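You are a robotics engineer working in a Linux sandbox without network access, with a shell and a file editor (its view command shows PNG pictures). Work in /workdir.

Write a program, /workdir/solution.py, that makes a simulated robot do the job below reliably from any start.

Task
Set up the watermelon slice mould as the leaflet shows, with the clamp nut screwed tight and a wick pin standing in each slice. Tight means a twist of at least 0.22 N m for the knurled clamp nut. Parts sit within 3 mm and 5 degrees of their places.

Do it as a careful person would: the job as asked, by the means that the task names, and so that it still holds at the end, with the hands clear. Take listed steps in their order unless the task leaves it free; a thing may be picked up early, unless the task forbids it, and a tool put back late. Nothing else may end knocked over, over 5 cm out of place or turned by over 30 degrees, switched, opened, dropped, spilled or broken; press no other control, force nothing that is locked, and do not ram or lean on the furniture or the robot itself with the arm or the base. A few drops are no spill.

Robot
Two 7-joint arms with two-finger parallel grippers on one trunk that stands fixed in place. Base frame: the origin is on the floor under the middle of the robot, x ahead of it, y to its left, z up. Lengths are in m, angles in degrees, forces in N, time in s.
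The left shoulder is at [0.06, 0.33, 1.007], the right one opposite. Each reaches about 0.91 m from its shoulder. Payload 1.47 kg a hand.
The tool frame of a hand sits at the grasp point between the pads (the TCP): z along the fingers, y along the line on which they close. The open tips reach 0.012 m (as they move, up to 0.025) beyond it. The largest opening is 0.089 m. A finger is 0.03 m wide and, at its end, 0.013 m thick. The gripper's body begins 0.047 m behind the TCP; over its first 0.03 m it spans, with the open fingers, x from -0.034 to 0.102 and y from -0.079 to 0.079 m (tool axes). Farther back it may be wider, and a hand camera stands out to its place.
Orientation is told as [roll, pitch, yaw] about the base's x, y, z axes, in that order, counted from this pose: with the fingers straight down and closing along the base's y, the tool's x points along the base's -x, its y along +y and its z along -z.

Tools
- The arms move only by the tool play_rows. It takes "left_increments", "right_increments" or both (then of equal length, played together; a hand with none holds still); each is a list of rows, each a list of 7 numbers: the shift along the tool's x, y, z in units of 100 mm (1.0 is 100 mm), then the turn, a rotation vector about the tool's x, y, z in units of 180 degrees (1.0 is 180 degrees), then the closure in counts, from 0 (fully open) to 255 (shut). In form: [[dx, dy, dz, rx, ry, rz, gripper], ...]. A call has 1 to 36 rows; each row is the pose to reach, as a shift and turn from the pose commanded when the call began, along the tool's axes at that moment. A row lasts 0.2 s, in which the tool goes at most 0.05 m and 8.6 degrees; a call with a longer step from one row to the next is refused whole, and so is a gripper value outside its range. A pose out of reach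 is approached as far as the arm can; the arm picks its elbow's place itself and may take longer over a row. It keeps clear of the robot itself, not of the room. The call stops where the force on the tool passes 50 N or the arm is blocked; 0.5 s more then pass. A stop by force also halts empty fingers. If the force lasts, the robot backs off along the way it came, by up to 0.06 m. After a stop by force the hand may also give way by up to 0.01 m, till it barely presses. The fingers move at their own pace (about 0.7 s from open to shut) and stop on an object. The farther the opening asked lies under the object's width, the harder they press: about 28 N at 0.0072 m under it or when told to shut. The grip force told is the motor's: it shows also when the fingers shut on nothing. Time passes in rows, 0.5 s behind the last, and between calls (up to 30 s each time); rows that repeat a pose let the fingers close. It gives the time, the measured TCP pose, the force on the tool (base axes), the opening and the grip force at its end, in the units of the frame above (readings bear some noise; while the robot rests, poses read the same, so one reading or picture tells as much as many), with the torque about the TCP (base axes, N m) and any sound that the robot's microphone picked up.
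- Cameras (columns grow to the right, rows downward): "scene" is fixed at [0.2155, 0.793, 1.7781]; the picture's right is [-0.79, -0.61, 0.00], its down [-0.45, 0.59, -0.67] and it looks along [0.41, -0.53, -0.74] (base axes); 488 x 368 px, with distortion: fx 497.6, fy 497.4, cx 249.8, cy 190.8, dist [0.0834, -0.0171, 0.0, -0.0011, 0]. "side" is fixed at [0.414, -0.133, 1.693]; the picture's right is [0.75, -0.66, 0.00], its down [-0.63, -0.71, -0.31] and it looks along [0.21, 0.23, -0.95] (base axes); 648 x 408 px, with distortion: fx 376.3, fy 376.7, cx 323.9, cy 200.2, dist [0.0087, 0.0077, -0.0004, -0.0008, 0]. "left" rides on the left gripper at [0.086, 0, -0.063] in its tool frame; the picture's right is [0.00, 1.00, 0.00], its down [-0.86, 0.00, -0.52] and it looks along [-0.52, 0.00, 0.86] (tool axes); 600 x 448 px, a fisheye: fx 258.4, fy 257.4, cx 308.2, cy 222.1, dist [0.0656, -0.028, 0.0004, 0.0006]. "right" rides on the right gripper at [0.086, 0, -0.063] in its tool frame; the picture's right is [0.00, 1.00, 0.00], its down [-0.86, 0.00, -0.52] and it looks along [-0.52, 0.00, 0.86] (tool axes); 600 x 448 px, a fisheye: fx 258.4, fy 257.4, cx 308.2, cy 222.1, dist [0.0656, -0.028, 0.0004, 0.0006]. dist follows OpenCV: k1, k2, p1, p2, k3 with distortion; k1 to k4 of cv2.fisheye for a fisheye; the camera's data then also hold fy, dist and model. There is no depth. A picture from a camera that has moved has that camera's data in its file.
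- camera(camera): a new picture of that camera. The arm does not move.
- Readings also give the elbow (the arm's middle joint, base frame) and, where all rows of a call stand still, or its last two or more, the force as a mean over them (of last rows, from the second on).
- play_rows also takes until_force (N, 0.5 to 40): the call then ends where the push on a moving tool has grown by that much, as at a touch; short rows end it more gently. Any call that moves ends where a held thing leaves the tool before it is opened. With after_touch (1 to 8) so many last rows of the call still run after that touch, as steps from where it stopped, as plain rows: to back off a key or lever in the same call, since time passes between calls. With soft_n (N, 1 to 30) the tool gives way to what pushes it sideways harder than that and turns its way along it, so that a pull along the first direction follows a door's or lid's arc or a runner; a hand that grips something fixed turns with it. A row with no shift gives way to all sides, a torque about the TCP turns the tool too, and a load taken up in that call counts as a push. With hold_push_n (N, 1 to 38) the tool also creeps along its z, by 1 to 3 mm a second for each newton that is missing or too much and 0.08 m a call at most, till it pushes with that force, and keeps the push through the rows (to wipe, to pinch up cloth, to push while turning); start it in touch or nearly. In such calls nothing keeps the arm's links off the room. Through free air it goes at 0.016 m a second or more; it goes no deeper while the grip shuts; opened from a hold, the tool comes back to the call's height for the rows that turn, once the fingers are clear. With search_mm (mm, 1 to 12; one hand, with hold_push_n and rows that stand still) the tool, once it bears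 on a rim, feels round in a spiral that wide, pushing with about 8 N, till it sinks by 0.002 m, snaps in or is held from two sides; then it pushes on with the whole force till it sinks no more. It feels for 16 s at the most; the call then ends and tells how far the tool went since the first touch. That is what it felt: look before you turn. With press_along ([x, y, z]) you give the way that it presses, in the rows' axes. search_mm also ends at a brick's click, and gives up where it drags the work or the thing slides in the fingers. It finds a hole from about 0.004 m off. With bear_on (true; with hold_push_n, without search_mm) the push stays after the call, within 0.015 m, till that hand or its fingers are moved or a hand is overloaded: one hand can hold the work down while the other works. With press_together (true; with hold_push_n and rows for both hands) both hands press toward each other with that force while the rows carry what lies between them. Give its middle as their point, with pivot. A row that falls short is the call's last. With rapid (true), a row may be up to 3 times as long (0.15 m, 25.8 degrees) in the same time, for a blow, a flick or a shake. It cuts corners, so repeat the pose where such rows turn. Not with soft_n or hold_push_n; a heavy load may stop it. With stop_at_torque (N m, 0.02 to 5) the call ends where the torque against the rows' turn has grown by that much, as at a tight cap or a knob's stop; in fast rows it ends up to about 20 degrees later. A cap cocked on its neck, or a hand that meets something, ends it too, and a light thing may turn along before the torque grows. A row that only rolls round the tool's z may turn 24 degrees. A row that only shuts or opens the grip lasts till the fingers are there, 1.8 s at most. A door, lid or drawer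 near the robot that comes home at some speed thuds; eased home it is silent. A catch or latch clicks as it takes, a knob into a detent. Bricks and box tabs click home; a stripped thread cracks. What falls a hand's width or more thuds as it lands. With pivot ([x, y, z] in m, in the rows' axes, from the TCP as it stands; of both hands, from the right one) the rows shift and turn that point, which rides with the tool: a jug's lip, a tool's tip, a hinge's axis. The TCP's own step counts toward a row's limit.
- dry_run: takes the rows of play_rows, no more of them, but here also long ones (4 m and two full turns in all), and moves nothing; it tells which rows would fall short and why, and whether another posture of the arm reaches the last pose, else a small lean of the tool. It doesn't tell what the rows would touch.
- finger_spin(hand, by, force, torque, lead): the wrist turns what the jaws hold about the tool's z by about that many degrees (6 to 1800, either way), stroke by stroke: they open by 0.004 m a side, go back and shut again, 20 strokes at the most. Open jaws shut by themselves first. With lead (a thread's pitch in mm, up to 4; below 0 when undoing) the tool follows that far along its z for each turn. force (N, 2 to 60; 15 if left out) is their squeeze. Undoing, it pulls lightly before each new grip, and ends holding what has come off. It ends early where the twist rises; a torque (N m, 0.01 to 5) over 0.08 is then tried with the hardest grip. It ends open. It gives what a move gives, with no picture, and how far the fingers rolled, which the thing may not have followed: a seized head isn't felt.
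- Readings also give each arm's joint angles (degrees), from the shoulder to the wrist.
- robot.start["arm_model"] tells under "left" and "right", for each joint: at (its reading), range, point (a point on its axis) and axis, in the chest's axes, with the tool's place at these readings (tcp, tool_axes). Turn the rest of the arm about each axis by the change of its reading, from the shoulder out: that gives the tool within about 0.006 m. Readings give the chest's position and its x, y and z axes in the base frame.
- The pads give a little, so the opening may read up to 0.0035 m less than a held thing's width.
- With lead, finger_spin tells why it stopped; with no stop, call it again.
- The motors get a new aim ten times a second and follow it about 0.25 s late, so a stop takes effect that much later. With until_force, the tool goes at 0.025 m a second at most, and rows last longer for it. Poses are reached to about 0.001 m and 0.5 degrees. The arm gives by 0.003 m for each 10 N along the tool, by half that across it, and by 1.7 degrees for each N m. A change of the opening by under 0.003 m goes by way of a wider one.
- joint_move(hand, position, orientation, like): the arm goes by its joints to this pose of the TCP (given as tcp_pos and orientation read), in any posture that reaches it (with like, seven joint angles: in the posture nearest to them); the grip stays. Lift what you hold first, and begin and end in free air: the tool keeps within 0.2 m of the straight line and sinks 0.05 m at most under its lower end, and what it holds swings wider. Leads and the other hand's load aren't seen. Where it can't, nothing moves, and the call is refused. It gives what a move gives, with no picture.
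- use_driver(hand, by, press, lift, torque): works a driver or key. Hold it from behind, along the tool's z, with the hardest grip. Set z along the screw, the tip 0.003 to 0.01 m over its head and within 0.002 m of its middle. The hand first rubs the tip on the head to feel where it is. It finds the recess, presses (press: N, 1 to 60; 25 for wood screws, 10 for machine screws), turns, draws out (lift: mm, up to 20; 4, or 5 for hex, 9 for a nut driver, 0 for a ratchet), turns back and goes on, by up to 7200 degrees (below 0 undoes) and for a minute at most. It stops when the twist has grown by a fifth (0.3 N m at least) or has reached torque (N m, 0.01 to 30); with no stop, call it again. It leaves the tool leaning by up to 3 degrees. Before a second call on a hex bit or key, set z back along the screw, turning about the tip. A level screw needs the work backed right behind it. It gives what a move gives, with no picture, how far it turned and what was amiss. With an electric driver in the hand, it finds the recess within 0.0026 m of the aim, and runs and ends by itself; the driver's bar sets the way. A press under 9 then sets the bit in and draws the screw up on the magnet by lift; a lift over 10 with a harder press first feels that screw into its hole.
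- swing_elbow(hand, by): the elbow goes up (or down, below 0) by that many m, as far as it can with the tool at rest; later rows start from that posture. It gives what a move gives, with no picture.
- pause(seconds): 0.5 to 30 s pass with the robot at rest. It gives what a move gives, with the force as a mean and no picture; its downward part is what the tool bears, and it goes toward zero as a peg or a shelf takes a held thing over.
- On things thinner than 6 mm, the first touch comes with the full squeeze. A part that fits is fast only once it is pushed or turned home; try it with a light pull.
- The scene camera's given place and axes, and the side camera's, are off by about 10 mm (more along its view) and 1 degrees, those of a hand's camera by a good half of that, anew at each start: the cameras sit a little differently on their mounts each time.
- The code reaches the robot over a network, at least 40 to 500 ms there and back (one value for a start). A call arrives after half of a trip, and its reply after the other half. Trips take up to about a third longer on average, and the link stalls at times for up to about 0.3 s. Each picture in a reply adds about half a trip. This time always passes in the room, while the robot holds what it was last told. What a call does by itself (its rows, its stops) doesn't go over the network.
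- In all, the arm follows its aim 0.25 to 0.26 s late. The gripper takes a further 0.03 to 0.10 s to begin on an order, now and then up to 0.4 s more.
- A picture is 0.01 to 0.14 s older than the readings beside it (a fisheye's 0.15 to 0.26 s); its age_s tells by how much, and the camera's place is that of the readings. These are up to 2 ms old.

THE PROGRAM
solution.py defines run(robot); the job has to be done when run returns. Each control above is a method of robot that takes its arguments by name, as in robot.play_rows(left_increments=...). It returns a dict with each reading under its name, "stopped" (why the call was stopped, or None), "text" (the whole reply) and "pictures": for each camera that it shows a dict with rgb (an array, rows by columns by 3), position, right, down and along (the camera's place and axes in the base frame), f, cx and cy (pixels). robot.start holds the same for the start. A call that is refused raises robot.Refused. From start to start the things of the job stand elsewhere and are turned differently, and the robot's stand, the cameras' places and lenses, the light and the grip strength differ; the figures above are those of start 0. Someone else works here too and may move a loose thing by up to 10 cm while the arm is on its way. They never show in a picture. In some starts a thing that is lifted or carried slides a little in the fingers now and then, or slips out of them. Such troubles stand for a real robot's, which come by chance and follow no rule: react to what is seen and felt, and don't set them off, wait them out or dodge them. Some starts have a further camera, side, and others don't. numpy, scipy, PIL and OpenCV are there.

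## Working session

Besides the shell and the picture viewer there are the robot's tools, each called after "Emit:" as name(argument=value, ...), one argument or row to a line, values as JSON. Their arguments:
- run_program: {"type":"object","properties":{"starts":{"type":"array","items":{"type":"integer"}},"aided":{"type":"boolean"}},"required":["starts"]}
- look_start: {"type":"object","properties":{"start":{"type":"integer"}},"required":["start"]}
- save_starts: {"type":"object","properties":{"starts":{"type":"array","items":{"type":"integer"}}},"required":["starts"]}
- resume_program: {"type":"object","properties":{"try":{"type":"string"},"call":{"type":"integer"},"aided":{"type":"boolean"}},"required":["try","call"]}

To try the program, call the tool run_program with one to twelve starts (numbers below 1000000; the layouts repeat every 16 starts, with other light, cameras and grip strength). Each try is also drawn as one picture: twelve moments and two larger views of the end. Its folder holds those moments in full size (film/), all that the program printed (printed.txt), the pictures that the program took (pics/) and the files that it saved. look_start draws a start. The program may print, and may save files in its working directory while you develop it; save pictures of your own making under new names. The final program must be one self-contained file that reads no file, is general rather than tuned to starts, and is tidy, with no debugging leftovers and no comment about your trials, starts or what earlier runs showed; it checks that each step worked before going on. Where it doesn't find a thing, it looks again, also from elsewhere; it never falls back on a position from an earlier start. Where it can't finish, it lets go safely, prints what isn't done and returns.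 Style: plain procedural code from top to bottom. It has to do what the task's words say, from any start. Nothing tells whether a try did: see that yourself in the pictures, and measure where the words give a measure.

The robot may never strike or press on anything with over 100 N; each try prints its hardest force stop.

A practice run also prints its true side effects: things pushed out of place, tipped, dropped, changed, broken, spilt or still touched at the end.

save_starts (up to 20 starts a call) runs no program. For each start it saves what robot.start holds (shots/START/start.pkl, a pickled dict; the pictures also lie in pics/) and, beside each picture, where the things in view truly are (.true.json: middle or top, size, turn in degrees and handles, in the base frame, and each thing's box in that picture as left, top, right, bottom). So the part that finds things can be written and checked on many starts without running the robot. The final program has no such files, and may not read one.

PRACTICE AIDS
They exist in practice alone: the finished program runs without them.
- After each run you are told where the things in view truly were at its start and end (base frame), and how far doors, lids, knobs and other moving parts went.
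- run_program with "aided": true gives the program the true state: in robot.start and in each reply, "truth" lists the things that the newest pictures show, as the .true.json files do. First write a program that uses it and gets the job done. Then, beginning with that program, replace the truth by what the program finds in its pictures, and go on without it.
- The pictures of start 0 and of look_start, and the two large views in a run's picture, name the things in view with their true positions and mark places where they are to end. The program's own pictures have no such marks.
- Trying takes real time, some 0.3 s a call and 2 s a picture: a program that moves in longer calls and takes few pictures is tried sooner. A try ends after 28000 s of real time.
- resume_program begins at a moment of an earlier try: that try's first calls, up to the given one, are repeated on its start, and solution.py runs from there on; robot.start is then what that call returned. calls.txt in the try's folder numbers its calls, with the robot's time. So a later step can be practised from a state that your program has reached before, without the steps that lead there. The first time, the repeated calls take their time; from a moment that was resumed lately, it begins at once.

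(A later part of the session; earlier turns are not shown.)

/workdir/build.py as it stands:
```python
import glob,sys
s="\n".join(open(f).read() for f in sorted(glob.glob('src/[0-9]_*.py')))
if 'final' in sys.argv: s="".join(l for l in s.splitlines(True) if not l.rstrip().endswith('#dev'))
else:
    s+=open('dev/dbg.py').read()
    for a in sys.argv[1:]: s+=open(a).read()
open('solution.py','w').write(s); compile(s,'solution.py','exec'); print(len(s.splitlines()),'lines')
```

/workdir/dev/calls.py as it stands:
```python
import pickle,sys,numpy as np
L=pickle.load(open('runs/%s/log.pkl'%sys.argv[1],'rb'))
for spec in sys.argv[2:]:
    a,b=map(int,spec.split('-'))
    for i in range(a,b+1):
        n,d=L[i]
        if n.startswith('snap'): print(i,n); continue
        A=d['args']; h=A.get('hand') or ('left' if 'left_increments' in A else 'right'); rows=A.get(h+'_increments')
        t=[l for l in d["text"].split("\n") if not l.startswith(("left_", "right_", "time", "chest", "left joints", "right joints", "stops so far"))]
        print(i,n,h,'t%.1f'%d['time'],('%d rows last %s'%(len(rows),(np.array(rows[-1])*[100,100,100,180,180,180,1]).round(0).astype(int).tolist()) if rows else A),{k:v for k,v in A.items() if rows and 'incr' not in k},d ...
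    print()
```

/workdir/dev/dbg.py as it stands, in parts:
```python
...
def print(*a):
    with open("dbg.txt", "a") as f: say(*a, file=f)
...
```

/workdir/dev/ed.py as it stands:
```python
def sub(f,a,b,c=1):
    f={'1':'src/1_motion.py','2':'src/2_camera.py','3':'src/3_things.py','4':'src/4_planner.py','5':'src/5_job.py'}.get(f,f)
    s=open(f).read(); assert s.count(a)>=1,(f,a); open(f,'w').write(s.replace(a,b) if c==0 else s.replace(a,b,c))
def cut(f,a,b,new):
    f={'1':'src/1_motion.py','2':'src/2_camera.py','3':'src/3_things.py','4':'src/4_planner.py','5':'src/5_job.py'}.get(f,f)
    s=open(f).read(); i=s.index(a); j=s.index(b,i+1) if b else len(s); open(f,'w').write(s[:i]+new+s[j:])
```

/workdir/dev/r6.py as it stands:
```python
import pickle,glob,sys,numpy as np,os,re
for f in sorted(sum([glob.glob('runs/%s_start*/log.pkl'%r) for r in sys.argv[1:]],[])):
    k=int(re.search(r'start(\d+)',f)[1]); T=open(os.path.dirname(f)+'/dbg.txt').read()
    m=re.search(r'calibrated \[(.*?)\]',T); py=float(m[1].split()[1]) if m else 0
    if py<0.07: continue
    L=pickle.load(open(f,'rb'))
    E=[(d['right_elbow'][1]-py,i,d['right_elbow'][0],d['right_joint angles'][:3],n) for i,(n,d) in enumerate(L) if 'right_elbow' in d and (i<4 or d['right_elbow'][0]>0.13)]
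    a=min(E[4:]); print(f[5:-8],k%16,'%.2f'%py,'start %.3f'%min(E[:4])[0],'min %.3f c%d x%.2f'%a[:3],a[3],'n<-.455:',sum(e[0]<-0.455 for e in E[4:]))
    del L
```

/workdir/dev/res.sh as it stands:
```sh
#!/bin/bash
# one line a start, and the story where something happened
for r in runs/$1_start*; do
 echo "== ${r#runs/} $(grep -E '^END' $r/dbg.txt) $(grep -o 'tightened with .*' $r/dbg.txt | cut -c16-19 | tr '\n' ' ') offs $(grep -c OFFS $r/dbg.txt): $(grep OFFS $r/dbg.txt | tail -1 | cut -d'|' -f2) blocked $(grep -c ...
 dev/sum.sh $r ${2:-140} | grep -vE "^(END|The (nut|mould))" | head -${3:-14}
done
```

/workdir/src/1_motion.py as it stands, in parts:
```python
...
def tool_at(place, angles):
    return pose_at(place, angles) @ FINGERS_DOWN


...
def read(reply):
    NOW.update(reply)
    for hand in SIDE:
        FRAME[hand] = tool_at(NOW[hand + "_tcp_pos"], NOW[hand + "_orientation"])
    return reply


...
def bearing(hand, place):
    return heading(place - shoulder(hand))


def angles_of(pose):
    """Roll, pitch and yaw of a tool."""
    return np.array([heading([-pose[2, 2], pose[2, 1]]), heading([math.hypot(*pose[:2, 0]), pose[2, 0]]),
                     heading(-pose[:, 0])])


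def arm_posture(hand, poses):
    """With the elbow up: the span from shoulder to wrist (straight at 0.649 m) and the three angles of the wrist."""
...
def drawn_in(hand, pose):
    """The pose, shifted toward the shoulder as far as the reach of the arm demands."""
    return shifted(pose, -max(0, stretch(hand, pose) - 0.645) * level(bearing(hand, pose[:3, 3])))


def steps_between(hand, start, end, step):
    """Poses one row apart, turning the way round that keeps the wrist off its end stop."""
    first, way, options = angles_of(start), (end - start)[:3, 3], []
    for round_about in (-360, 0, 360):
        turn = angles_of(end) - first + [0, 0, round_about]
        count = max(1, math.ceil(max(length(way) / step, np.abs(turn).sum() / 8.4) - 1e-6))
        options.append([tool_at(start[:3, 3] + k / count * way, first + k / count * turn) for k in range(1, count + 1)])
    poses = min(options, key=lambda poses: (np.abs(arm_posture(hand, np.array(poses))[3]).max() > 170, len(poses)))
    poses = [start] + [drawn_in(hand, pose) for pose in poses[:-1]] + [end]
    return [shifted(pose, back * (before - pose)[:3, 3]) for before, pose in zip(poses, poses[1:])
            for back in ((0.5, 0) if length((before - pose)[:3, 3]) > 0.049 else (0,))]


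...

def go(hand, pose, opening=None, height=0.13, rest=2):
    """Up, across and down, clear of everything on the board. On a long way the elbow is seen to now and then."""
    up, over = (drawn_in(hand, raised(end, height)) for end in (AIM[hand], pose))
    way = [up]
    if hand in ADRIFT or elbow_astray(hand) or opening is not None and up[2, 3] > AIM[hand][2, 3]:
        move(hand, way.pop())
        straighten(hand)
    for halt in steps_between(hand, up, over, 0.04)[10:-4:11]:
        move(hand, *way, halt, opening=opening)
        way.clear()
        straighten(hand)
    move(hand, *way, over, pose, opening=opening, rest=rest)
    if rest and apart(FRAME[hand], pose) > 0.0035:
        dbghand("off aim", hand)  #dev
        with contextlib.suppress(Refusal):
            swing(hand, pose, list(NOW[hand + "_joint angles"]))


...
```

```bash
cd /workdir; cp -r src src_bak8; python3 - <<'E'
exec(open('dev/ed.py').read())
sub('1','''def steps_between(hand, start, end, step):
    """Poses one row apart, turning the way round that keeps the wrist off its end stop."""
''','''def wrist_trouble(hand, poses):
    """Counts against a way that turns the wrist to an end stop, or so straight that the elbow has to swing out."""
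    _, twist, bend, spin = np.abs(arm_posture(hand, np.array(poses)))
    return 100 * (max(twist.max(), spin.max()) > 170) + 3 * max(0, 30 - bend.min())


def steps_between(hand, start, end, step):
    """Poses one row apart, turning the way round that suits the wrist."""
''')
sub('1','''    poses = min(options, key=lambda poses: (np.abs(arm_posture(hand, np.array(poses))[3]).max() > 170, len(poses)))
''','''    poses = min(options, key=lambda poses: wrist_trouble(hand, poses) + len(poses))
''')
E
python3 dev/calls.py 046_start1202 38-52 | grep -v snap | cut -c1-330; grep -n "PLAN" runs/046_start1202/dbg.txt | head -4
```

```text
38 play_rows left t80.2 10 rows last [-1, 8, 9, 12, 18, -33, 0] {} [0.6359, -0.0835, 0.8636] [19.5, 32.1, -103.1] [52.9, 57.4, -12.9, 55.1, -28.0, 70.1, 127.3] F [-0.7, 0.0, -0.8] w 0.0889 
40 play_rows left t111.7 1 rows last [3, 2, -5, 0, 0, 0, 0] {} [0.6358, -0.0836, 0.8687] [19.5, 32.1, -103.1] [52.9, 57.0, -12.9, 54.8, -27.9, 70.5, 127.0] F [0.1, -1.1, 0.4] w 0.0889 
41 play_rows left t114.8 11 rows last [174, -65, 92, -37, -7, 58, 137] {} [0.6525, 0.1234, 0.8686] [11.1, 42.5, -176.4] [51.4, 32.5, -46.3, 114.5, -75.6, -18.7, 101.2] F [-0.3, 0.9, 0.1] w 0.0412 
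42 swing_elbow left t116.4 {'hand': 'left', 'by': 0.2} {} [0.6526, 0.123, 0.8689] [11.2, 42.5, -176.4] [44.3, 27.3, -34.1, 121.7, -47.7, -14.0, 69.7] F [0.3, 0.6, 0.2] w 0.0412 left hand out of reach, approached as far as the arm can: row 1
43 joint_move left t119.3 {'hand': 'left', 'position': [0.6528411091440999, 0.12341077505133137, 0.8689060302971805], 'orientation': [11.24419904892519, 42.644050944693895, -176.40442132033525], 'like': [19.21207552137657, 35, 0, 85, -161.4181727354251, 14.29053218675658, 178.62509227849603]} {} [0.6536, 0.1246, 0.8687] [11.1, 4
44 play_rows left t122.5 18 rows last [-4, -268, 8, -62, 4, 60, 137] {} [0.6692, 0.3226, 0.8693] [3.5, 52.8, 113.6] [-24.9, 78.1, 28.6, 28.1, -154.2, -76.1, 86.8] F [1.1, -0.4, 0.1] w 0.0412 left hand out of reach, approached as far as the arm can: row 11 (row 11: the arm is stretched; short by 0.008 m and 3.0 degrees)
46 play_rows left t124.0 1 rows last [0, 0, 0, 0, 0, 0, 137] {} [0.6685, 0.3217, 0.8694] [3.4, 52.8, 113.2] [-24.4, 78.7, 28.2, 26.7, -154.0, -76.9, 86.9] F [0.3, 0.1, -0.5] w 0.0412 
47 play_rows left t129.2 1 rows last [0, 0, 0, 0, 0, 0, 137] {} [0.6685, 0.3217, 0.8693] [3.4, 52.8, 113.2] [-24.4, 78.8, 28.2, 26.7, -154.0, -76.9, 86.9] F [-0.1, 0.2, 0.6] w 0.0412 
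48 swing_elbow left t130.6 {'hand': 'left', 'by': 0.2} {} [0.6686, 0.3215, 0.8695] [3.3, 52.8, 113.1] [-19.2, 74.9, 0.3, 32.5, -126.1, -79.7, 78.4] F [-0.1, -0.4, -0.2] w 0.0412 left hand out of reach, approached as far as the arm can: row 1
49 joint_move left t135.6 {'hand': 'left', 'position': [0.6692, 0.3226, 0.8693], 'orientation': [3.499999999999996, 52.79999999999999, 113.6], 'like': [0.6959420828116292, 35, 0, 85, 62.744839059139615, 63.48559292004495, -121.70541697131634]} {} [0.6697, 0.3225, 0.8697] [3.8, 52.7, 113.8] [-6.3, 33.9, -11.1, 98.0, 67.4, 67.8, -
50 play_rows left t138.0 8 rows last [-72, -29, -19, -16, 3, 14, 137] {} [0.6731, 0.3865, 0.8223] [0.8, 56.2, 90.3] [-16.9, 57.8, -10.7, 65.2, 57.4, 92.6, -131.6] F [0.1, -0.4, -0.5] w 0.0412 
52 play_rows left t141.1 3 rows last [-25, 1, 17, 1, 0, 0, 137] {'until_force': 8} [0.673, 0.3863, 0.7924] [0.8, 56.1, 90.8] [-17.1, 60.5, -10.1, 65.2, 57.7, 90.3, -133.2] F [-0.6, 1.1, -0.6] w 0.0412 

25:PLAN core 0 c39 t80 left mat hold [ 0.  0. 25.] [ 1. 56. 90.] [  0. -30.  60.] [-5. 19.] [0.673 0.349 0.746] lean 86 (array([0.62 , 0.2  , 0.739]), 0)
32:PLAN core 0 c46 t124 left mat hold [ 0.  0. 25.] [ 1. 56. 90.] [  0. -30.  60.] [-5. 19.] [0.673 0.349 0.746] lean 86 (array([0.62 , 0.2  , 0.739]), 0)
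55:PLAN core 0 c82 t199 left seat hold [ 0.  0. 23.] [   0.   10. -173.] [  0.  10. 150.] [ 0. 15.] [0.62  0.2   0.739] lean 0 
59:PLAN core 0 c85 t210 left seat hold [ 0.  0. 23.] [  0.  10. 163.] [  0.  10. 150.] [ 0. 15.] [0.621 0.2   0.739] lean 0 
```

```bash
cd /workdir; python3 - <<'E'
exec(open('dev/ed.py').read())
cut('1','def wrist_trouble','def steps_between','''def toil(hand, poses):
    """The rows of a way; more if it turns the wrist to an end stop, or so straight that the elbow has to swing out."""
    _, twist, bend, spin = np.abs(arm_posture(hand, np.array(poses)))
    return len(poses) + 100 * (max(twist.max(), spin.max()) > 170) + 3 * max(0, 30 - bend.min())


''')
sub('1','''def steps_between(hand, start, end, step):''','''def steps_between(hand, start, end, step=0.04):''')
sub('1','wrist_trouble(hand, poses) + len(poses))','toil(hand, poses))')
sub('1','''def go(hand, pose, opening=None, height=0.13, rest=2):
    """Up, across and down, clear of everything on the board. On a long way the elbow is seen to now and then."""
''','''def halts_between(hand, start, end):
    """Where to see to the elbow on a long way. The way leads through an upright pose if that suits the wrist."""
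    middle = (start + end)[:3, 3] / 2
    upright = drawn_in(hand, tool_at(middle, [0, 0, bearing(hand, middle) + 180]))
    direct, first, second = (steps_between(hand, *ends) for ends in ((start, end), (start, upright), (upright, end)))
    if toil(hand, direct) < toil(hand, first + second) + 10:
        return direct[10:-4:11]
    dbg("VIA", hand, angles_of(start).round(), angles_of(end).round(), toil(hand, direct), toil(hand, first + second))  #dev
    return first[10:-4:11] + [upright] + second[10:-4:11]


def go(hand, pose, opening=None, height=0.13, rest=2):
    """Up, across and down, clear of everything on the board."""
''')
sub('1','steps_between(hand, up, over, 0.04)[10:-4:11]:','halts_between(hand, up, over):')
E
cat > dev/t_sing.py <<'E'
import sys,numpy as np,math
def dbg(*a): print(*a)
exec(open('src/1_motion.py').read())
for hand,start,end in (('right',tool_at([0.47,-0.231,0.979],[0,0,180]),tool_at([0.64,-0.06,0.955],[45,-31,0])),
    ('left',tool_at([0.6358, -0.0836, 0.8687],[19.5, 32.1, -103.1]),tool_at([0.6731, 0.3865, 0.869],[0.8, 56.2, 90.3]))):
    H=halts_between(hand,start,end)
    P=[start]
    for h in H+[end]: P+=steps_between(hand,P[-1],h)
    sp,tw,be,spn=arm_posture(hand,np.array(P))
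    print(len(H),len(P),'bend',be.round()[::3],be.min().round(),'\n   spin',spn.round()[::3],'\n   twist',tw.round()[::3])
E
python3 dev/t_sing.py; cat dev/sum.sh; ls dev/x*.py; cat dev/x12.py
```

```text
2 32 bend [64. 70. 78. 85. 90. 92. 89. 82. 70. 56. 40.] 35.0 
   spin [ 14.  34.  52.  67.  81.  94. 106. 115. 122. 125. 125.] 
   twist [ 0. -2. -1.  3. 10. 17. 26. 35. 45. 56. 72.]
VIA left [  20.   32. -103.] [ 1. 56. 90.] 129 34
3 35 bend [74. 53. 40. 36. 41. 51. 60. 43. 34. 41. 59. 82.] 34.0 
   spin [-131. -119.  -97.  -68.  -39.  -17.    0.   22.   57.   93.  115.  125.] 
   twist [ 39.  37.  29.  14.   2.  -2.   0.  -5. -24. -45. -51. -50.]
#!/bin/bash
# compact story of a run folder
grep -E "^(DROP|RESULT|PLAN|Trying|Not|!! [TC]|END|SHOVE|MAKE|Stopped|The )" $1/dbg.txt | grep -v "^PLAN.*seat hold.*lean 0 $" | grep -v "Trying again: dropped" | grep -v "RESULT ok .* 0$" | sed -E 's/; the commanded pose is now the measured one//; s/\(array\(//; s/  +/ /g; s/\[ /[/g' | cut -c1-${2:-150}
dev/x1.py
dev/x10.py
dev/x11.py
dev/x12.py
dev/x13.py
dev/x2.py
dev/x3.py
dev/x4.py
dev/x5.py
dev/x6.py
dev/x7.py
dev/x8.py
dev/x9.py

# ---- deliberate drops early on the way to the pan
put_in0=put_in
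def put_in(part,plan):
    if "rng" not in DEV:
        s=LOG[0][1]; DEV["rng"]=np.random.default_rng(int(abs(s["left_elbow"][0]*1e4+s["right_elbow"][1]*1e5+s["left_tcp_pos"][2]*1e6)))
        r=DEV["rng"]; DEV["victims"]=[int(r.choice([0,7]))]+[int(v) for v in r.choice([1,2,3,4,5,6],2,replace=False)]+[int(v) for v in r.choice(range(8,14),2,replace=False)]; print("DROP plan",DEV["victims"])
    rng=DEV["rng"]; hand,kind=plan["hand"],part["kind"]; n=[p is part for p in PARTS].index(True)
    if n in DEV["victims"] and plan["into"]=="pan":
        DEV["victims"].remove(n); h=carrying_height(kind)
        poses=[AIM[hand]]
        for p in (drawn_in(hand,raised(AIM[hand],h)),drawn_in(hand,raised(plan["end"]@inverse(part["pose"]),h))): poses+=steps_between(hand,poses[-1],p,0.04)
        ok=[i for i,p in enumerate(poses) if i>0 and length((p-FRAME["pan"])[:2,3])>0.105]
        if ok:
            i=int(rng.choice(ok)); move(hand,*poses[1:i+1]); move(hand,opening=plan["hold"]["coming"]+0.006); call("pause",seconds=1.5)
            print("DROP",kind,i,(apply(inverse(FRAME["board"]),poses[i][:3,3])*1000).round()); raise Setback("dropped")
    put_in0(part,plan)
```

```bash
cd /workdir; python3 build.py dev/x12.py && python3 -c "import ast;ast.parse(open('solution.py').read())"
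```

```text
1896 lines
```

Emit:
run_program(
  starts=[1309,1310,1311,1298,1325,1326,1327,1314],
  aided=true,
)

```text
start 1309: the program ran to its end; ended at 1249 s after 642 calls; force stops 0; side effects: none; picture: runs/047_start1309/film.png
truly, at the start (base frame, m): grooved mould core middle [0.578, 0.256, 0.755], turned 106.0 degrees; mould divider middle [0.655, 0.435, 0.763], turned 0.0 degrees; mould divider middle [0.655, 0.399, 0.763], turned 0.0 degrees; mould divider middle [0.655, 0.363, 0.763], turned 0.0 degrees; mould divider middle [0.655, 0.327, 0.763], turned 0.0 degrees; mould divider middle [0.655, 0.291, 0.763], turned 0.0 degrees; mould divider middle [0.655, 0.255, 0.763], turned 0.0 degrees; wick pin middle [0.584, -0.031, 0.769], turned 0.0 degrees; wick pin middle [0.586, -0.086, 0.769], turned 0.0 degrees; wick pin middle [0.585, -0.139, 0.769], turned 0.0 degrees; wick pin middle [0.645, -0.029, 0.769], turned 0.0 degrees; wick pin middle [0.645, -0.084, 0.769], turned 0.0 degrees; wick pin middle [0.644, -0.14, 0.769], turned 0.0 degrees; knurled clamp nut middle [0.784, -0.084, 0.758], turned -10.0 degrees; slice mould pan middle [0.635, 0.13, 0.768], turned -90.0 degrees; mould board middle [0.685, 0.13, 0.743], turned -90.0 degrees
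truly, at the end (base frame, m): grooved mould core middle [0.636, 0.13, 0.77], turned 90.0 degrees; mould divider middle [0.598, 0.151, 0.778], turned -30.0 degrees; mould divider middle [0.599, 0.108, 0.778], turned 30.0 degrees; mould divider middle [0.636, 0.172, 0.778], turned -90.0 degrees; mould divider middle [0.673, 0.151, 0.778], turned 30.0 degrees; mould divider middle [0.673, 0.109, 0.778], turned -30.0 degrees; mould divider middle [0.636, 0.087, 0.778], turned -90.0 degrees; wick pin middle [0.612, 0.172, 0.774], turned 0.0 degrees; wick pin middle [0.586, 0.129, 0.774], turned 0.0 degrees; wick pin middle [0.611, 0.088, 0.774], turned -40.0 degrees; wick pin middle [0.66, 0.172, 0.774], turned 59.0 degrees; wick pin middle [0.683, 0.13, 0.774], turned 14.0 degrees; wick pin middle [0.659, 0.089, 0.774], turned -142.0 degrees; knurled clamp nut middle [0.636, 0.13, 0.805], turned 33.0 degrees

start 1310: the program ran to its end; ended at 1486 s after 729 calls; force stops 0; side effects: none; picture: runs/047_start1310/film.png
truly, at the start (base frame, m): grooved mould core middle [0.725, 0.426, 0.755], turned 88.0 degrees; mould divider middle [0.655, 0.435, 0.763], turned 0.0 degrees; mould divider middle [0.655, 0.399, 0.763], turned 0.0 degrees; mould divider middle [0.655, 0.363, 0.763], turned 0.0 degrees; mould divider middle [0.655, 0.327, 0.763], turned 0.0 degrees; mould divider middle [0.655, 0.291, 0.763], turned 0.0 degrees; mould divider middle [0.655, 0.255, 0.763], turned 0.0 degrees; wick pin middle [0.584, -0.031, 0.769], turned 0.0 degrees; wick pin middle [0.586, -0.086, 0.769], turned 0.0 degrees; wick pin middle [0.585, -0.139, 0.769], turned 0.0 degrees; wick pin middle [0.645, -0.029, 0.769], turned 0.0 degrees; wick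 pin middle [0.645, -0.084, 0.769], turned 0.0 degrees; wick pin middle [0.644, -0.14, 0.769], turned 0.0 degrees; knurled clamp nut middle [0.695, -0.138, 0.758], turned 170.0 degrees; slice mould pan middle [0.635, 0.13, 0.768], turned -90.0 degrees; mould board middle [0.685, 0.13, 0.743], turned -90.0 degrees
truly, at the end (base frame, m): grooved mould core middle [0.635, 0.13, 0.77], turned 31.0 degrees; mould divider middle [0.598, 0.151, 0.778], turned -31.0 degrees; mould divider middle [0.598, 0.109, 0.778], turned 29.0 degrees; mould divider middle [0.635, 0.173, 0.778], turned -90.0 degrees; mould divider middle [0.671, 0.151, 0.778], turned 30.0 degrees; mould divider middle [0.672, 0.109, 0.778], turned 150.0 degrees; mould divider middle [0.635, 0.087, 0.778], turned -90.0 degrees; wick pin middle [0.612, 0.172, 0.774], turned 15.0 degrees; wick pin middle [0.588, 0.129, 0.774], turned 43.0 degrees; wick pin middle [0.609, 0.087, 0.774], turned 14.0 degrees; wick pin middle [0.657, 0.171, 0.774], turned 59.0 degrees; wick pin middle [0.683, 0.129, 0.774], turned 14.0 degrees; wick pin middle [0.659, 0.088, 0.774], turned 76.0 degrees; knurled clamp nut middle [0.635, 0.13, 0.805], turned -141.0 degrees

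start 1311: the program ran to its end; ended at 3632 s after 1496 calls; force stops 0; side effects: none; picture: runs/047_start1311/film.png
truly, at the start (base frame, m): grooved mould core middle [0.807, -0.064, 0.755], turned -60.0 degrees; mould divider middle [0.705, 0.435, 0.763], turned 0.0 degrees; mould divider middle [0.705, 0.399, 0.763], turned 0.0 degrees; mould divider middle [0.705, 0.363, 0.763], turned 0.0 degrees; mould divider middle [0.705, 0.327, 0.763], turned 0.0 degrees; mould divider middle [0.705, 0.291, 0.763], turned 0.0 degrees; mould divider middle [0.705, 0.255, 0.763], turned 0.0 degrees; wick pin middle [0.634, -0.031, 0.769], turned 0.0 degrees; wick pin middle [0.636, -0.086, 0.769], turned 0.0 degrees; wick pin middle [0.635, -0.139, 0.769], turned 0.0 degrees; wick pin middle [0.695, -0.029, 0.769], turned 0.0 degrees; wick pin middle [0.695, -0.084, 0.769], turned 0.0 degrees; wick pin middle [0.694, -0.14, 0.769], turned 0.0 degrees; knurled clamp nut middle [0.686, -0.192, 0.758], turned -117.0 degrees; slice mould pan middle [0.685, 0.13, 0.768], turned -90.0 degrees
truly, at the end (base frame, m): grooved mould core middle [0.685, 0.13, 0.77], turned -29.0 degrees; mould divider middle [0.648, 0.151, 0.778], turned -31.0 degrees; mould divider middle [0.648, 0.108, 0.778], turned 29.0 degrees; mould divider middle [0.684, 0.173, 0.778], turned -90.0 degrees; mould divider middle [0.722, 0.152, 0.778], turned 30.0 degrees; mould divider middle [0.722, 0.109, 0.778], turned -30.0 degrees; mould divider middle [0.685, 0.087, 0.778], turned -90.0 degrees; wick pin middle [0.661, 0.17, 0.774], turned 0.0 degrees; wick pin middle [0.638, 0.131, 0.774], turned 0.0 degrees; wick pin middle [0.662, 0.089, 0.774], turned 14.0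 degrees; wick pin middle [0.709, 0.173, 0.774], turned 78.0 degrees; wick pin middle [0.732, 0.131, 0.774], turned 14.0 degrees; wick pin middle [0.71, 0.088, 0.774], turned -3.0 degrees; knurled clamp nut middle [0.685, 0.13, 0.805], turned -54.0 degrees

start 1298: the program ran to its end; ended at 2049 s after 821 calls; force stops 0; side effects: none; picture: runs/047_start1298/film.png
truly, at the start (base frame, m): grooved mould core middle [0.673, 0.364, 0.747], turned 0.0 degrees; mould divider middle [0.705, 0.285, 0.763], turned 0.0 degrees; mould divider middle [0.705, 0.249, 0.763], turned 0.0 degrees; mould divider middle [0.705, 0.213, 0.763], turned 0.0 degrees; mould divider middle [0.705, 0.177, 0.763], turned 0.0 degrees; mould divider middle [0.705, 0.141, 0.763], turned 0.0 degrees; mould divider middle [0.705, 0.105, 0.763], turned 0.0 degrees; wick pin middle [0.634, -0.181, 0.769], turned 0.0 degrees; wick pin middle [0.636, -0.236, 0.769], turned 0.0 degrees; wick pin middle [0.635, -0.289, 0.769], turned 0.0 degrees; wick pin middle [0.695, -0.179, 0.769], turned 0.0 degrees; wick pin middle [0.695, -0.234, 0.769], turned 0.0 degrees; wick pin middle [0.694, -0.29, 0.769], turned 0.0 degrees; knurled clamp nut middle [0.853, 0.194, 0.758], turned 31.0 degrees; door middle [0.0, -0.672, 0.999], turned to 0.0 degrees (shut 0.0, open 100.0)
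truly, at the end (base frame, m): grooved mould core middle [0.685, -0.02, 0.77], turned -90.0 degrees; mould divider middle [0.649, 0.002, 0.778], turned -30.0 degrees; mould divider middle [0.648, -0.04, 0.778], turned 30.0 degrees; mould divider middle [0.685, 0.023, 0.778], turned -90.0 degrees; mould divider middle [0.722, 0.001, 0.778], turned 30.0 degrees; mould divider middle [0.722, -0.041, 0.778], turned -30.0 degrees; mould divider middle [0.685, -0.062, 0.778], turned -90.0 degrees; wick pin middle [0.662, 0.022, 0.774], turned -45.0 degrees; wick pin middle [0.636, -0.019, 0.774], turned -11.0 degrees; wick pin middle [0.66, -0.062, 0.774], turned 30.0 degrees; wick pin middle [0.708, 0.021, 0.774], turned 14.0 degrees; wick pin middle [0.732, -0.021, 0.774], turned 14.0 degrees; wick pin middle [0.707, -0.062, 0.774], turned 123.0 degrees; knurled clamp nut middle [0.685, -0.02, 0.805], turned 1.0 degrees
truly, parts that move: door turns from 0 (shut) to 100 (open) degrees: 0 at the start, 0 to 0 on the way, 0 at the end

start 1325: the program ran to its end; ended at 1318 s after 657 calls; force stops 0; side effects: none; picture: runs/047_start1325/film.png
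truly, at the start (base frame, m): grooved mould core middle [0.578, 0.256, 0.755], turned 106.0 degrees; mould divider middle [0.655, 0.435, 0.763], turned 0.0 degrees; mould divider middle [0.655, 0.399, 0.763], turned 0.0 degrees; mould divider middle [0.655, 0.363, 0.763], turned 0.0 degrees; mould divider middle [0.655, 0.327, 0.763], turned 0.0 degrees; mould divider middle [0.655, 0.291, 0.763], turned 0.0 degrees; mould divider middle [0.655, 0.255, 0.763], turned 0.0 degrees; wick pin middle [0.584, -0.031, 0.769], turned 0.0 degrees; wick pin middle [0.586, -0.086, 0.769], turned 0.0 degrees; wick pin middle [0.585, -0.139, 0.769], turned 0.0 degrees; wick pin middle [0.645, -0.029, 0.769], turned 0.0 degrees; wick pin middle [0.645, -0.084, 0.769], turned 0.0 degrees; wick pin middle [0.644, -0.14, 0.769], turned 0.0 degrees; knurled clamp nut middle [0.784, -0.084, 0.758], turned -10.0 degrees; slice mould pan middle [0.635, 0.13, 0.768], turned -90.0 degrees; mould board middle [0.685, 0.13, 0.743], turned -90.0 degrees
truly, at the end (base frame, m): grooved mould core middle [0.636, 0.13, 0.77], turned 90.0 degrees; mould divider middle [0.6, 0.151, 0.778], turned -30.0 degrees; mould divider middle [0.599, 0.109, 0.778], turned 30.0 degrees; mould divider middle [0.636, 0.172, 0.778], turned -90.0 degrees; mould divider middle [0.673, 0.152, 0.778], turned 30.0 degrees; mould divider middle [0.673, 0.109, 0.778], turned 150.0 degrees; mould divider middle [0.635, 0.087, 0.778], turned 90.0 degrees; wick pin middle [0.61, 0.172, 0.774], turned 0.0 degrees; wick pin middle [0.586, 0.13, 0.774], turned 0.0 degrees; wick pin middle [0.61, 0.088, 0.774], turned 15.0 degrees; wick pin middle [0.658, 0.171, 0.774], turned 59.0 degrees; wick pin middle [0.682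, 0.13, 0.774], turned -17.0 degrees; wick pin middle [0.659, 0.089, 0.774], turned 16.0 degrees; knurled clamp nut middle [0.635, 0.13, 0.805], turned 36.0 degrees

start 1326: the program ran to its end; ended at 1628 s after 812 calls; force stops 0; side effects: none; picture: runs/047_start1326/film.png
truly, at the start (base frame, m): grooved mould core middle [0.725, 0.426, 0.755], turned 88.0 degrees; mould divider middle [0.655, 0.435, 0.763], turned 0.0 degrees; mould divider middle [0.655, 0.399, 0.763], turned 0.0 degrees; mould divider middle [0.655, 0.363, 0.763], turned 0.0 degrees; mould divider middle [0.655, 0.327, 0.763], turned 0.0 degrees; mould divider middle [0.655, 0.291, 0.763], turned 0.0 degrees; mould divider middle [0.655, 0.255, 0.763], turned 0.0 degrees; wick pin middle [0.584, -0.031, 0.769], turned 0.0 degrees; wick pin middle [0.586, -0.086, 0.769], turned 0.0 degrees; wick pin middle [0.585, -0.139, 0.769], turned 0.0 degrees; wick pin middle [0.645, -0.029, 0.769], turned 0.0 degrees; wick pin middle [0.645, -0.084, 0.769], turned 0.0 degrees; wick pin middle [0.644, -0.14, 0.769], turned 0.0 degrees; knurled clamp nut middle [0.695, -0.138, 0.758], turned 170.0 degrees; slice mould pan middle [0.635, 0.13, 0.768], turned -90.0 degrees; mould board middle [0.685, 0.13, 0.743], turned -90.0 degrees
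truly, at the end (base frame, m): grooved mould core middle [0.635, 0.13, 0.77], turned 29.0 degrees; mould divider middle [0.599, 0.151, 0.778], turned -30.0 degrees; mould divider middle [0.598, 0.108, 0.778], turned 30.0 degrees; mould divider middle [0.635, 0.172, 0.778], turned -90.0 degrees; mould divider middle [0.672, 0.152, 0.778], turned 30.0 degrees; mould divider middle [0.672, 0.109, 0.778], turned -30.0 degrees; mould divider middle [0.635, 0.087, 0.778], turned -91.0 degrees; wick pin middle [0.611, 0.17, 0.774], turned 0.0 degrees; wick pin middle [0.587, 0.131, 0.774], turned 0.0 degrees; wick pin middle [0.612, 0.088, 0.774], turned 72.0 degrees; wick pin middle [0.658, 0.173, 0.774], turned 14.0 degrees; wick pin middle [0.682, 0.131, 0.774], turned 14.0 degrees; wick pin middle [0.658, 0.088, 0.774], turned 75.0 degrees; knurled clamp nut middle [0.635, 0.13, 0.805], turned 86.0 degrees

start 1327: the program ran to its end; ended at 1410 s after 676 calls; force stops 0; side effects: none; picture: runs/047_start1327/film.png
truly, at the start (base frame, m): grooved mould core middle [0.807, -0.064, 0.755], turned -60.0 degrees; mould divider middle [0.705, 0.435, 0.763], turned 0.0 degrees; mould divider middle [0.705, 0.399, 0.763], turned 0.0 degrees; mould divider middle [0.705, 0.363, 0.763], turned 0.0 degrees; mould divider middle [0.705, 0.327, 0.763], turned 0.0 degrees; mould divider middle [0.705, 0.291, 0.763], turned 0.0 degrees; mould divider middle [0.705, 0.255, 0.763], turned 0.0 degrees; wick pin middle [0.634, -0.031, 0.769], turned 0.0 degrees; wick pin middle [0.636, -0.086, 0.769], turned 0.0 degrees; wick pin middle [0.635, -0.139, 0.769], turned 0.0 degrees; wick pin middle [0.695, -0.029, 0.769], turned 0.0 degrees; wick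 pin middle [0.695, -0.084, 0.769], turned 0.0 degrees; wick pin middle [0.694, -0.14, 0.769], turned 0.0 degrees; knurled clamp nut middle [0.686, -0.192, 0.758], turned -117.0 degrees
truly, at the end (base frame, m): grooved mould core middle [0.684, 0.13, 0.77], turned -30.0 degrees; mould divider middle [0.647, 0.15, 0.778], turned -30.0 degrees; mould divider middle [0.647, 0.108, 0.778], turned 29.0 degrees; mould divider middle [0.684, 0.173, 0.778], turned 90.0 degrees; mould divider middle [0.72, 0.151, 0.778], turned 30.0 degrees; mould divider middle [0.72, 0.108, 0.778], turned -30.0 degrees; mould divider middle [0.684, 0.087, 0.778], turned -91.0 degrees; wick pin middle [0.66, 0.172, 0.774], turned 90.0 degrees; wick pin middle [0.634, 0.129, 0.774], turned 0.0 degrees; wick pin middle [0.658, 0.088, 0.774], turned 15.0 degrees; wick pin middle [0.707, 0.17, 0.774], turned -60.0 degrees; wick pin middle [0.73, 0.131, 0.774], turned 14.0 degrees; wick pin middle [0.707, 0.09, 0.774], turned 45.0 degrees; knurled clamp nut middle [0.683, 0.13, 0.805], turned -135.0 degrees

start 1314: the program ran to its end; ended at 1556 s after 690 calls; force stops 0; side effects: none; picture: runs/047_start1314/film.png
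truly, at the start (base frame, m): grooved mould core middle [0.673, 0.364, 0.747], turned 0.0 degrees; mould divider middle [0.705, 0.285, 0.763], turned 0.0 degrees; mould divider middle [0.705, 0.249, 0.763], turned 0.0 degrees; mould divider middle [0.705, 0.213, 0.763], turned 0.0 degrees; mould divider middle [0.705, 0.177, 0.763], turned 0.0 degrees; mould divider middle [0.705, 0.141, 0.763], turned 0.0 degrees; mould divider middle [0.705, 0.105, 0.763], turned 0.0 degrees; wick pin middle [0.634, -0.181, 0.769], turned 0.0 degrees; wick pin middle [0.636, -0.236, 0.769], turned 0.0 degrees; wick pin middle [0.635, -0.289, 0.769], turned 0.0 degrees; wick pin middle [0.695, -0.179, 0.769], turned 0.0 degrees; wick pin middle [0.695, -0.234, 0.769], turned 0.0 degrees; wick pin middle [0.694, -0.29, 0.769], turned 0.0 degrees; knurled clamp nut middle [0.853, 0.194, 0.758], turned 31.0 degrees; slice mould pan middle [0.685, -0.02, 0.768], turned -90.0 degrees; mould board middle [0.735, -0.02, 0.743], turned -90.0 degrees
truly, at the end (base frame, m): grooved mould core middle [0.684, -0.018, 0.77], turned -91.0 degrees; mould divider middle [0.648, 0.004, 0.778], turned -30.0 degrees; mould divider middle [0.646, -0.04, 0.778], turned 30.0 degrees; mould divider middle [0.684, 0.025, 0.778], turned -90.0 degrees; mould divider middle [0.721, 0.004, 0.778], turned 31.0 degrees; mould divider middle [0.72, -0.04, 0.778], turned -30.0 degrees; mould divider middle [0.684, -0.061, 0.778], turned -90.0 degrees; wick pin middle [0.66, 0.026, 0.774], turned -45.0 degrees; wick pin middle [0.636, -0.017, 0.774], turned 14.0 degrees; wick pin middle [0.66, -0.058, 0.774], turned 31.0 degrees; wick pin middle [0.708, 0.024, 0.774], turned 14.0 degrees; wick pin middle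 [0.732, -0.017, 0.774], turned 14.0 degrees; wick pin middle [0.708, -0.06, 0.774], turned 133.0 degrees; knurled clamp nut middle [0.683, -0.018, 0.805], turned 24.0 degrees
```

```bash
cd /workdir; dev/res.sh 047 120 1; grep -h VIA runs/047_*/dbg.txt | head -30; python3 dev/r6.py 047; grep -l "leant\|arm was blocked" runs/047_*/*.txt; grep -hE "^(Trying|Not|Stopped)" runs/047_*/dbg.txt | cut -c1-110 | sort | uniq -c
```

```text
== 047_start1298 END t2049 0.37  offs 24:  2 1 4 3 4 2 blocked 0 core tilt 0
PLAN core 0 c41 t90 left mat hold [0. 0. 25.] [-6. 56. 85.] [0. -30. 60.] [-10. 19.] [0.673 0.349 0.746] lean 87 [0.62 ,
== 047_start1309 END t1249 0.34  offs 9:  1 2 2 3 2 2 blocked 6 core tilt 0
DROP plan [7, 6, 5, 12, 13]
== 047_start1310 END t1486 0.36  offs 12:  3 4 1 2 1 3 blocked 2 core tilt 0
DROP plan [7, 5, 2, 8, 11]
== 047_start1311 END t3632 0.37  offs 14:  2 2 3 4 1 2 blocked 0 core tilt 0
DROP plan [7, 3, 6, 8, 12]
== 047_start1314 END t1556 0.34  offs 17:  2 3 2 2 1 3 blocked 6 core tilt 0
PLAN core 0 c41 t84 left mat hold [0. 0. 25.] [-8. 57. 83.] [0. -30. 60.] [-10. 19.] [0.673 0.348 0.745] lean 88 [0.62 ,
== 047_start1325 END t1318 0.34  offs 6:  3 2 2 3 0 3 blocked 0 core tilt 0
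DROP plan [0, 2, 4, 10, 12]
== 047_start1326 END t1628 0.38  offs 14:  3 3 3 2 1 1 blocked 2 core tilt 0
DROP plan [7, 1, 2, 13, 8]
== 047_start1327 END t1410 0.35  offs 7:  2 2 4 2 4 2 blocked 3 core tilt 0
DROP plan [0, 3, 4, 9, 8]
VIA right [   0.   32. -165.] [-14.  33. 103.] 45.09706741711935 33.7718988953458
VIA left [  19.   32. -104.] [-6. 56. 85.] 129 35
VIA right [ -0.  -8. -43.] [  0.  60. 142.] 111.2950643638083 48.49831934082209
VIA left [  0.  10. 172.] [-32.  43.  85.] 91.1459851184417 79.35193373339715
VIA right [   0.   32. -165.] [-23.  31. 111.] 45.25327858884795 34.90712223226724
VIA right [   0.   32. -165.] [-23.  31. 111.] 45.263232404171745 34.92350467743394
VIA right [   0.   32. -165.] [-31.  29. 104.] 46.87428030681493 35.31331260452724
VIA right [   0.   32. -165.] [-13.  33. 104.] 44.784951400398995 33.45998197972246
VIA left [  18.   32. -105.] [-8. 57. 83.] 129 36.0449688218182
VIA left [  0.  30. 150.] [  0.   0. 180.] 27.890085280539864 16.43172450575034
VIA left [  1.  43. -96.] [  0.  43. 114.] 87.15486536219574 30
VIA right [   0.   32. -165.] [-25.  31. 110.] 46.332071370380405 34.88781118278973
VIA left [ -6. -35. -44.] [-0. 60. 90.] 114.51303155891682 51.99678740269779
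VIA left [-0. 60. 90.] [  0.   0. -94.] 116.29191226284854 35.7385744956282
VIA right [   0.   32. -165.] [-31.  29. 105.] 46.89191112573525 35.34698331028597
VIA right [ 45. -15.  -0.] [  0.  40. -90.] 59.91541445959906 45
VIA left [   0.    9. -173.] [-34.  38.  68.] 98.53817344013603 75.83032441656707
047_start1309 13 0.13 start -0.450 min -0.449 c503 x0.29 [1.1, 39.6, 6.7] n<-.455: 0
047_start1310 14 0.13 start -0.451 min -0.487 c613 x0.28 [-14.4, 39.3, 33.3] n<-.455: 10
047_start1311 15 0.13 start -0.503 min -0.450 c1392 x0.17 [2.1, 12.0, 9.2] n<-.455: 0
047_start1325 13 0.13 start -0.449 min -0.430 c576 x0.25 [0.9, 31.4, 29.1] n<-.455: 0
047_start1326 14 0.13 start -0.450 min -0.439 c702 x0.14 [16.4, 6.3, -1.2] n<-.455: 0
047_start1327 15 0.13 start -0.508 min -0.455 c352 x0.28 [-0.7, 37.7, 11.1] n<-.455: 0
runs/047_start1325/dbg.txt
runs/047_start1326/dbg.txt
      1 Trying again: a pin could not be put in its place
     40 Trying again: dropped
      1 Trying again: stopped in row 10 (left hand): the held thing left the tool; the commanded pose is now the measu
      2 Trying again: stopped in row 15 (right hand): the arm was blocked (forearm on something outside); the commande
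      1 Trying again: stopped in row 7 (left hand): the held thing left the tool; the commanded pose is now the measur
      2 Trying again: stopped in row 8 (left hand): the held thing left the tool; the commanded pose is now the measur
      1 Trying again: stopped in row 8 (right hand): the held thing left the tool; the commanded pose is now the measu
      1 Trying again: the core is not where it was
      1 Trying again: the divider is not where it was
      3 Trying again: the pin is not between the fingers
```

```bash
cd /workdir; uptime; nproc; for k in 1325 1326; do echo == $k; grep -n -B6 "arm was blocked" runs/047_start$k/dbg.txt | cut -c1-220 | head -14; n=$(python3 dev/calls.py 047_start$k 0-900 | grep "arm was blocked" | head -1 | cut -d' ' -f1); python3 dev/calls.py 047_start$k $((n-7))-$((n+1)) | cut -c1-300; done; ls -l --time-style=full-iso runs/047_*/film.png | cut -c30-
```

```text
 04:11:26 up 11:51,  0 users,  load average: 0.04, 0.17, 0.34
2
== 1325
150-   in divider true-est [ 0.1 -0.4 -0.4] dyaw 0.3 tilt 0 est 0.1
151-  [pic 46 right]
152-   seated divider true-est [ 0.2 -0.7  0.1] dyaw 0.9 tilt 0 est 0.3
153-  off [-0.5108  0.0518 -0.0604] 0.3136162125921171
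154-  match [147.] [0.932]
155-PLAN divider 2 c206 t425 left seat hold [ 0.  0. 36.] [  0.  10. 180.] [  0.  10. 150.] [ 0. 15.] [0.655 0.291 0.739] lean 0 
156:  ## call 207 the right forearm leant on something, up to 42 N | stopped in row 15 (right hand): the arm was blocked (forearm on something outside); the commanded pose is now the measured one
157:Trying again: stopped in row 15 (right hand): the arm was blocked (forearm on something outside); the commanded pose is now the measured one
== 1326
156-   in divider true-est [ 0.1 -0.1 -0.2] dyaw 0.1 tilt 0 est 0.0
157-  [pic 52 right]
158-   seated divider true-est [0.4 1.  0. ] dyaw 0.4 tilt 0 est 0.5
159-  off [-0.4045  0.0132  0.4077] 0.48472885586493597
160-  match [150.] [0.9933]
161-PLAN divider 2 c224 t473 left seat hold [ 0.  0. 36.] [  0.  10. 180.] [  0.  10. 150.] [ 0. 15.] [0.655 0.291 0.739] lean 0 
162:  ## call 225 the right forearm leant on something, up to 59 N | stopped in row 15 (right hand): the arm was blocked (forearm on something outside); the commanded pose is now the measured one
163:Trying again: stopped in row 15 (right hand): the arm was blocked (forearm on something outside); the commanded pose is now the measured one
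462 1970-01-01 00:00:00.000000000 +0000 runs/047_start1298/film.png
077 1970-01-01 00:00:00.000000000 +0000 runs/047_start1309/film.png
041 1970-01-01 00:00:00.000000000 +0000 runs/047_start1310/film.png
033 1970-01-01 00:00:00.000000000 +0000 runs/047_start1311/film.png
020 1970-01-01 00:00:00.000000000 +0000 runs/047_start1314/film.png
682 1970-01-01 00:00:00.000000000 +0000 runs/047_start1325/film.png
449 1970-01-01 00:00:00.000000000 +0000 runs/047_start1326/film.png
666 1970-01-01 00:00:00.000000000 +0000 runs/047_start1327/film.pngTraceback (most recent call last):
  File "/workdir/dev/calls.py", line 8, in <module>
    A=d['args']; h=A.get('hand') or ('left' if 'left_increments' in A else 'right'); rows=A.get(h+'_increments')
      ~^^^^^^^^
KeyError: 'args'
Traceback (most recent call last):
  File "/workdir/dev/calls.py", line 4, in <module>
    a,b=map(int,spec.split('-'))
    ^^^
ValueError: invalid literal for int() with base 10: ''
Traceback (most recent call last):
  File "/workdir/dev/calls.py", line 8, in <module>
    A=d['args']; h=A.get('hand') or ('left' if 'left_increments' in A else 'right'); rows=A.get(h+'_increments')
      ~^^^^^^^^
KeyError: 'args'
Traceback (most recent call last):
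  File "/workdir/dev/calls.py", line 4, in <module>
    a,b=map(int,spec.split('-'))
    ^^^
ValueError: invalid literal for int() with base 10: ''
```

```bash
cd /workdir; python3 dev/calls.py 047_start1325 198-212 | cut -c1-260; echo; python3 dev/calls.py 047_start1326 222-228 | cut -c1-260; grep -n "^DROP divider" runs/047_start132[56]/dbg.txt; grep PLAN runs/047_start1325/dbg.txt | head -8 | cut -c1-150; sed -n 207,209p runs/047_start1325/calls.txt | cut -c1-300
```

```text
198 joint_move right t410.8 {'hand': 'right', 'position': [0.5873476256251088, 0.28688260491931783, 0.9037965171547235], 'orientation': [44.89339940268347, 0.15493856283591503, -25.048260767930266], 'like': [49.47422594384236, 35, 0, 85, 38.57974098561884, 18.
199 play_rows right t413.7 11 rows last [-94, -94, -76, 26, -14, 47, 255] {} [0.6223, 0.1375, 0.8921] [11.9, 11.2, -73.1] [52.0, 48.5, -22.9, 65.8, 27.9, 55.3, -80.7] F [0.0, 0.0, -0.7] w 0.0023 
200 play_rows right t415.8 7 rows last [-60, -7, 16, 8, 2, 17, 255] {} [0.6348, 0.0844, 0.8622] [-0.1, 15.1, -90.5] [44.6, 50.4, -21.1, 64.7, 33.0, 62.4, -72.2] F [-0.1, 0.3, -0.6] w 0.0023 
201 snap camera
202 play_rows right t417.6 2 rows last [-1, 0, 5, 0, 0, 0, 255] {} [0.6353, 0.0842, 0.8578] [-0.1, 15.1, -90.5] [45.8, 51.2, -23.3, 64.8, 35.1, 62.5, -73.2] F [0.1, 0.1, -1.1] w 0.0023 
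203 play_rows right t421.9 19 rows last [-15, 0, 56, 0, 0, 0, 255] {'until_force': 6} [0.6349, 0.0842, 0.805] [-0.1, 15.1, -90.4] [45.2, 54.6, -21.1, 67.0, 36.1, 56.8, -75.1] F [-0.2, 0.1, 0.8] w 0.0023 stopped in row 18 (right hand): the force on the tool cha
204 play_rows right t423.2 1 rows last [0, 0, 0, 0, 0, 0, 229] {} [0.6349, 0.0843, 0.805] [-0.1, 15.1, -90.4] [45.2, 54.7, -21.1, 67.0, 36.1, 56.8, -75.1] F [0.3, 0.3, 0.6] w 0.0081 
205 play_rows right t424.9 5 rows last [14, 0, -53, 0, 0, 0, 229] {} [0.635, 0.084, 0.8601] [-0.1, 15.1, -90.5] [44.9, 50.6, -21.7, 65.0, 33.6, 62.2, -72.6] F [-0.1, -0.2, 0.4] w 0.0081 
206 snap camera
207 play_rows right t430.8 15 rows last [-273, -164, -197, -12, -12, 89, 229] {} [0.4738, -0.2173, 0.9734] [0.0, 1.0, -177.1] [63.3, -12.4, -45.0, 125.3, -10.1, 62.9, 20.6] F [-1.0, 0.8, 0.2] w 0.0081 the right forearm leant on something, up to 42 N | stopped 
208 snap camera
209 play_rows left t431.8 1 rows last [0, 0, 0, 0, 0, 0, 60] {} [0.47, 0.4896, 0.9795] [0.0, -0.1, 180.0] [-18.5, -5.9, -2.7, 121.4, -0.3, 64.6, -21.0] F [0.7, -1.0, -0.8] w 0.0686 
210 play_rows left t433.1 1 rows last [0, 0, 0, 0, 0, 0, 60] {} [0.47, 0.4896, 0.9795] [0.0, -0.1, 180.0] [-18.5, -5.9, -2.7, 121.4, -0.3, 64.6, -21.0] F [0.5, 0.6, -0.4] w 0.0686 
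211 joint_move left t434.0 {'hand': 'left', 'position': [0.47, 0.4895, 0.9795], 'orientation': [0.0, -0.1, 180.0], 'like': [-21.257248963762265, 35, 0, 85, -0.040105249773566935, 64.5955258878006, -21.22253333661953]} {} [0.47, 0.4896, 0.9795] [0.0, -0.1, 180.
212 play_rows left t436.8 11 rows last [183, 199, 129, 0, 10, 0, 203] {} [0.6534, 0.2905, 0.8502] [-0.1, 10.1, 179.7] [-2.1, 24.9, 6.6, 107.2, -5.6, 38.1, 7.6] F [0.2, -0.2, -0.9] w 0.0179 


222 play_rows right t471.6 1 rows last [0, 0, 0, 0, 0, 0, 229] {} [0.6349, 0.0846, 0.8044] [0.0, 14.9, -90.3] [45.8, 55.0, -22.1, 66.8, 36.7, 57.1, -75.3] F [0.0, -0.7, 0.8] w 0.0077 
223 play_rows right t473.2 5 rows last [14, 0, -53, 0, 0, 0, 229] {} [0.6346, 0.0846, 0.8582] [0.2, 14.9, -90.2] [45.6, 50.9, -22.6, 65.1, 34.2, 62.1, -72.9] F [0.3, 0.1, 0.1] w 0.0077 
224 snap camera
225 play_rows right t478.9 15 rows last [-274, -164, -196, -12, -12, 89, 229] {} [0.4783, -0.2135, 0.9714] [0.1, 1.4, -175.9] [66.9, -12.0, -48.2, 124.9, -10.6, 62.2, 20.0] F [-0.8, 1.2, -0.8] w 0.0077 the right forearm leant on something, up to 59 N | stopped
226 snap camera
227 play_rows left t479.8 1 rows last [0, 0, 0, 0, 0, 0, 60] {} [0.4701, 0.4887, 0.9795] [0.1, 0.2, 179.9] [-19.6, -6.2, -1.5, 121.7, 0.0, 64.2, -21.2] F [-0.4, -0.7, -0.2] w 0.0686 
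228 play_rows right t481.3 1 rows last [0, 0, 0, 0, 0, 0, 229] {} [0.4783, -0.2133, 0.9715] [0.1, 1.4, -175.9] [66.9, -12.0, -48.2, 124.9, -10.6, 62.2, 20.0] F [-0.1, 0.0, 0.0] w 0.0077 

runs/047_start1325/dbg.txt:168:DROP divider 3 [ 21. 125. 148.]
runs/047_start1325/dbg.txt:240:DROP divider 1 [ 17. 233. 110.]
runs/047_start1326/dbg.txt:56:DROP divider 1 [ 17. 125. 110.]
runs/047_start1326/dbg.txt:176:DROP divider 2 [ 17. 161. 148.]
PLAN core 0 c41 t74 left seat hold [ 0.  0. 23.] [  0.  10. 174.] [  0.  10. 150.] [ 0. 15.] [0.578 0.256 0.739] lean 0 
PLAN core 0 c43 t108 left seat hold [ 0.  0. 23.] [  0.  10. 166.] [  0.  10. 150.] [ 0. 15.] [0.579 0.256 0.739] lean 0 
PLAN core 0 c76 t163 left seat hold [ 0.  0. 23.] [  0.  10. 177.] [  0.  10. 150.] [ 0. 15.] [0.577 0.256 0.739] lean 0 
PLAN core 0 c80 t176 left seat hold [ 0.  0. 23.] [  0.  10. 165.] [  0.  10. 150.] [ 0. 15.] [0.578 0.256 0.739] lean 0 
PLAN divider 1 c96 t200 left seat hold [ 0.  0. 36.] [  0.  10. 180.] [ 0. 10. 90.] [ 0. 15.] [0.655 0.255 0.739] lean 0 
PLAN divider 1 c128 t254 left mat hold [ 0.  0. 16.] [  1.  43. -96.] - [ 0. 21.] [0.655 0.271 0.753] lean 32 
PLAN divider 1 c173 t354 left over hold [ 0.  0. 16.] [ -0.  -0. -67.] - [-15.  21.] [0.762 0.218 0.74 ] lean 90 
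PLAN divider 2 c206 t425 left seat hold [ 0.  0. 36.] [  0.  10. 180.] [  0.  10. 150.] [ 0. 15.] [0.655 0.291 0.739] lean 0 
207 430.8 s play_rows
208 430.9 s camera
209 431.8 s play_rows
```

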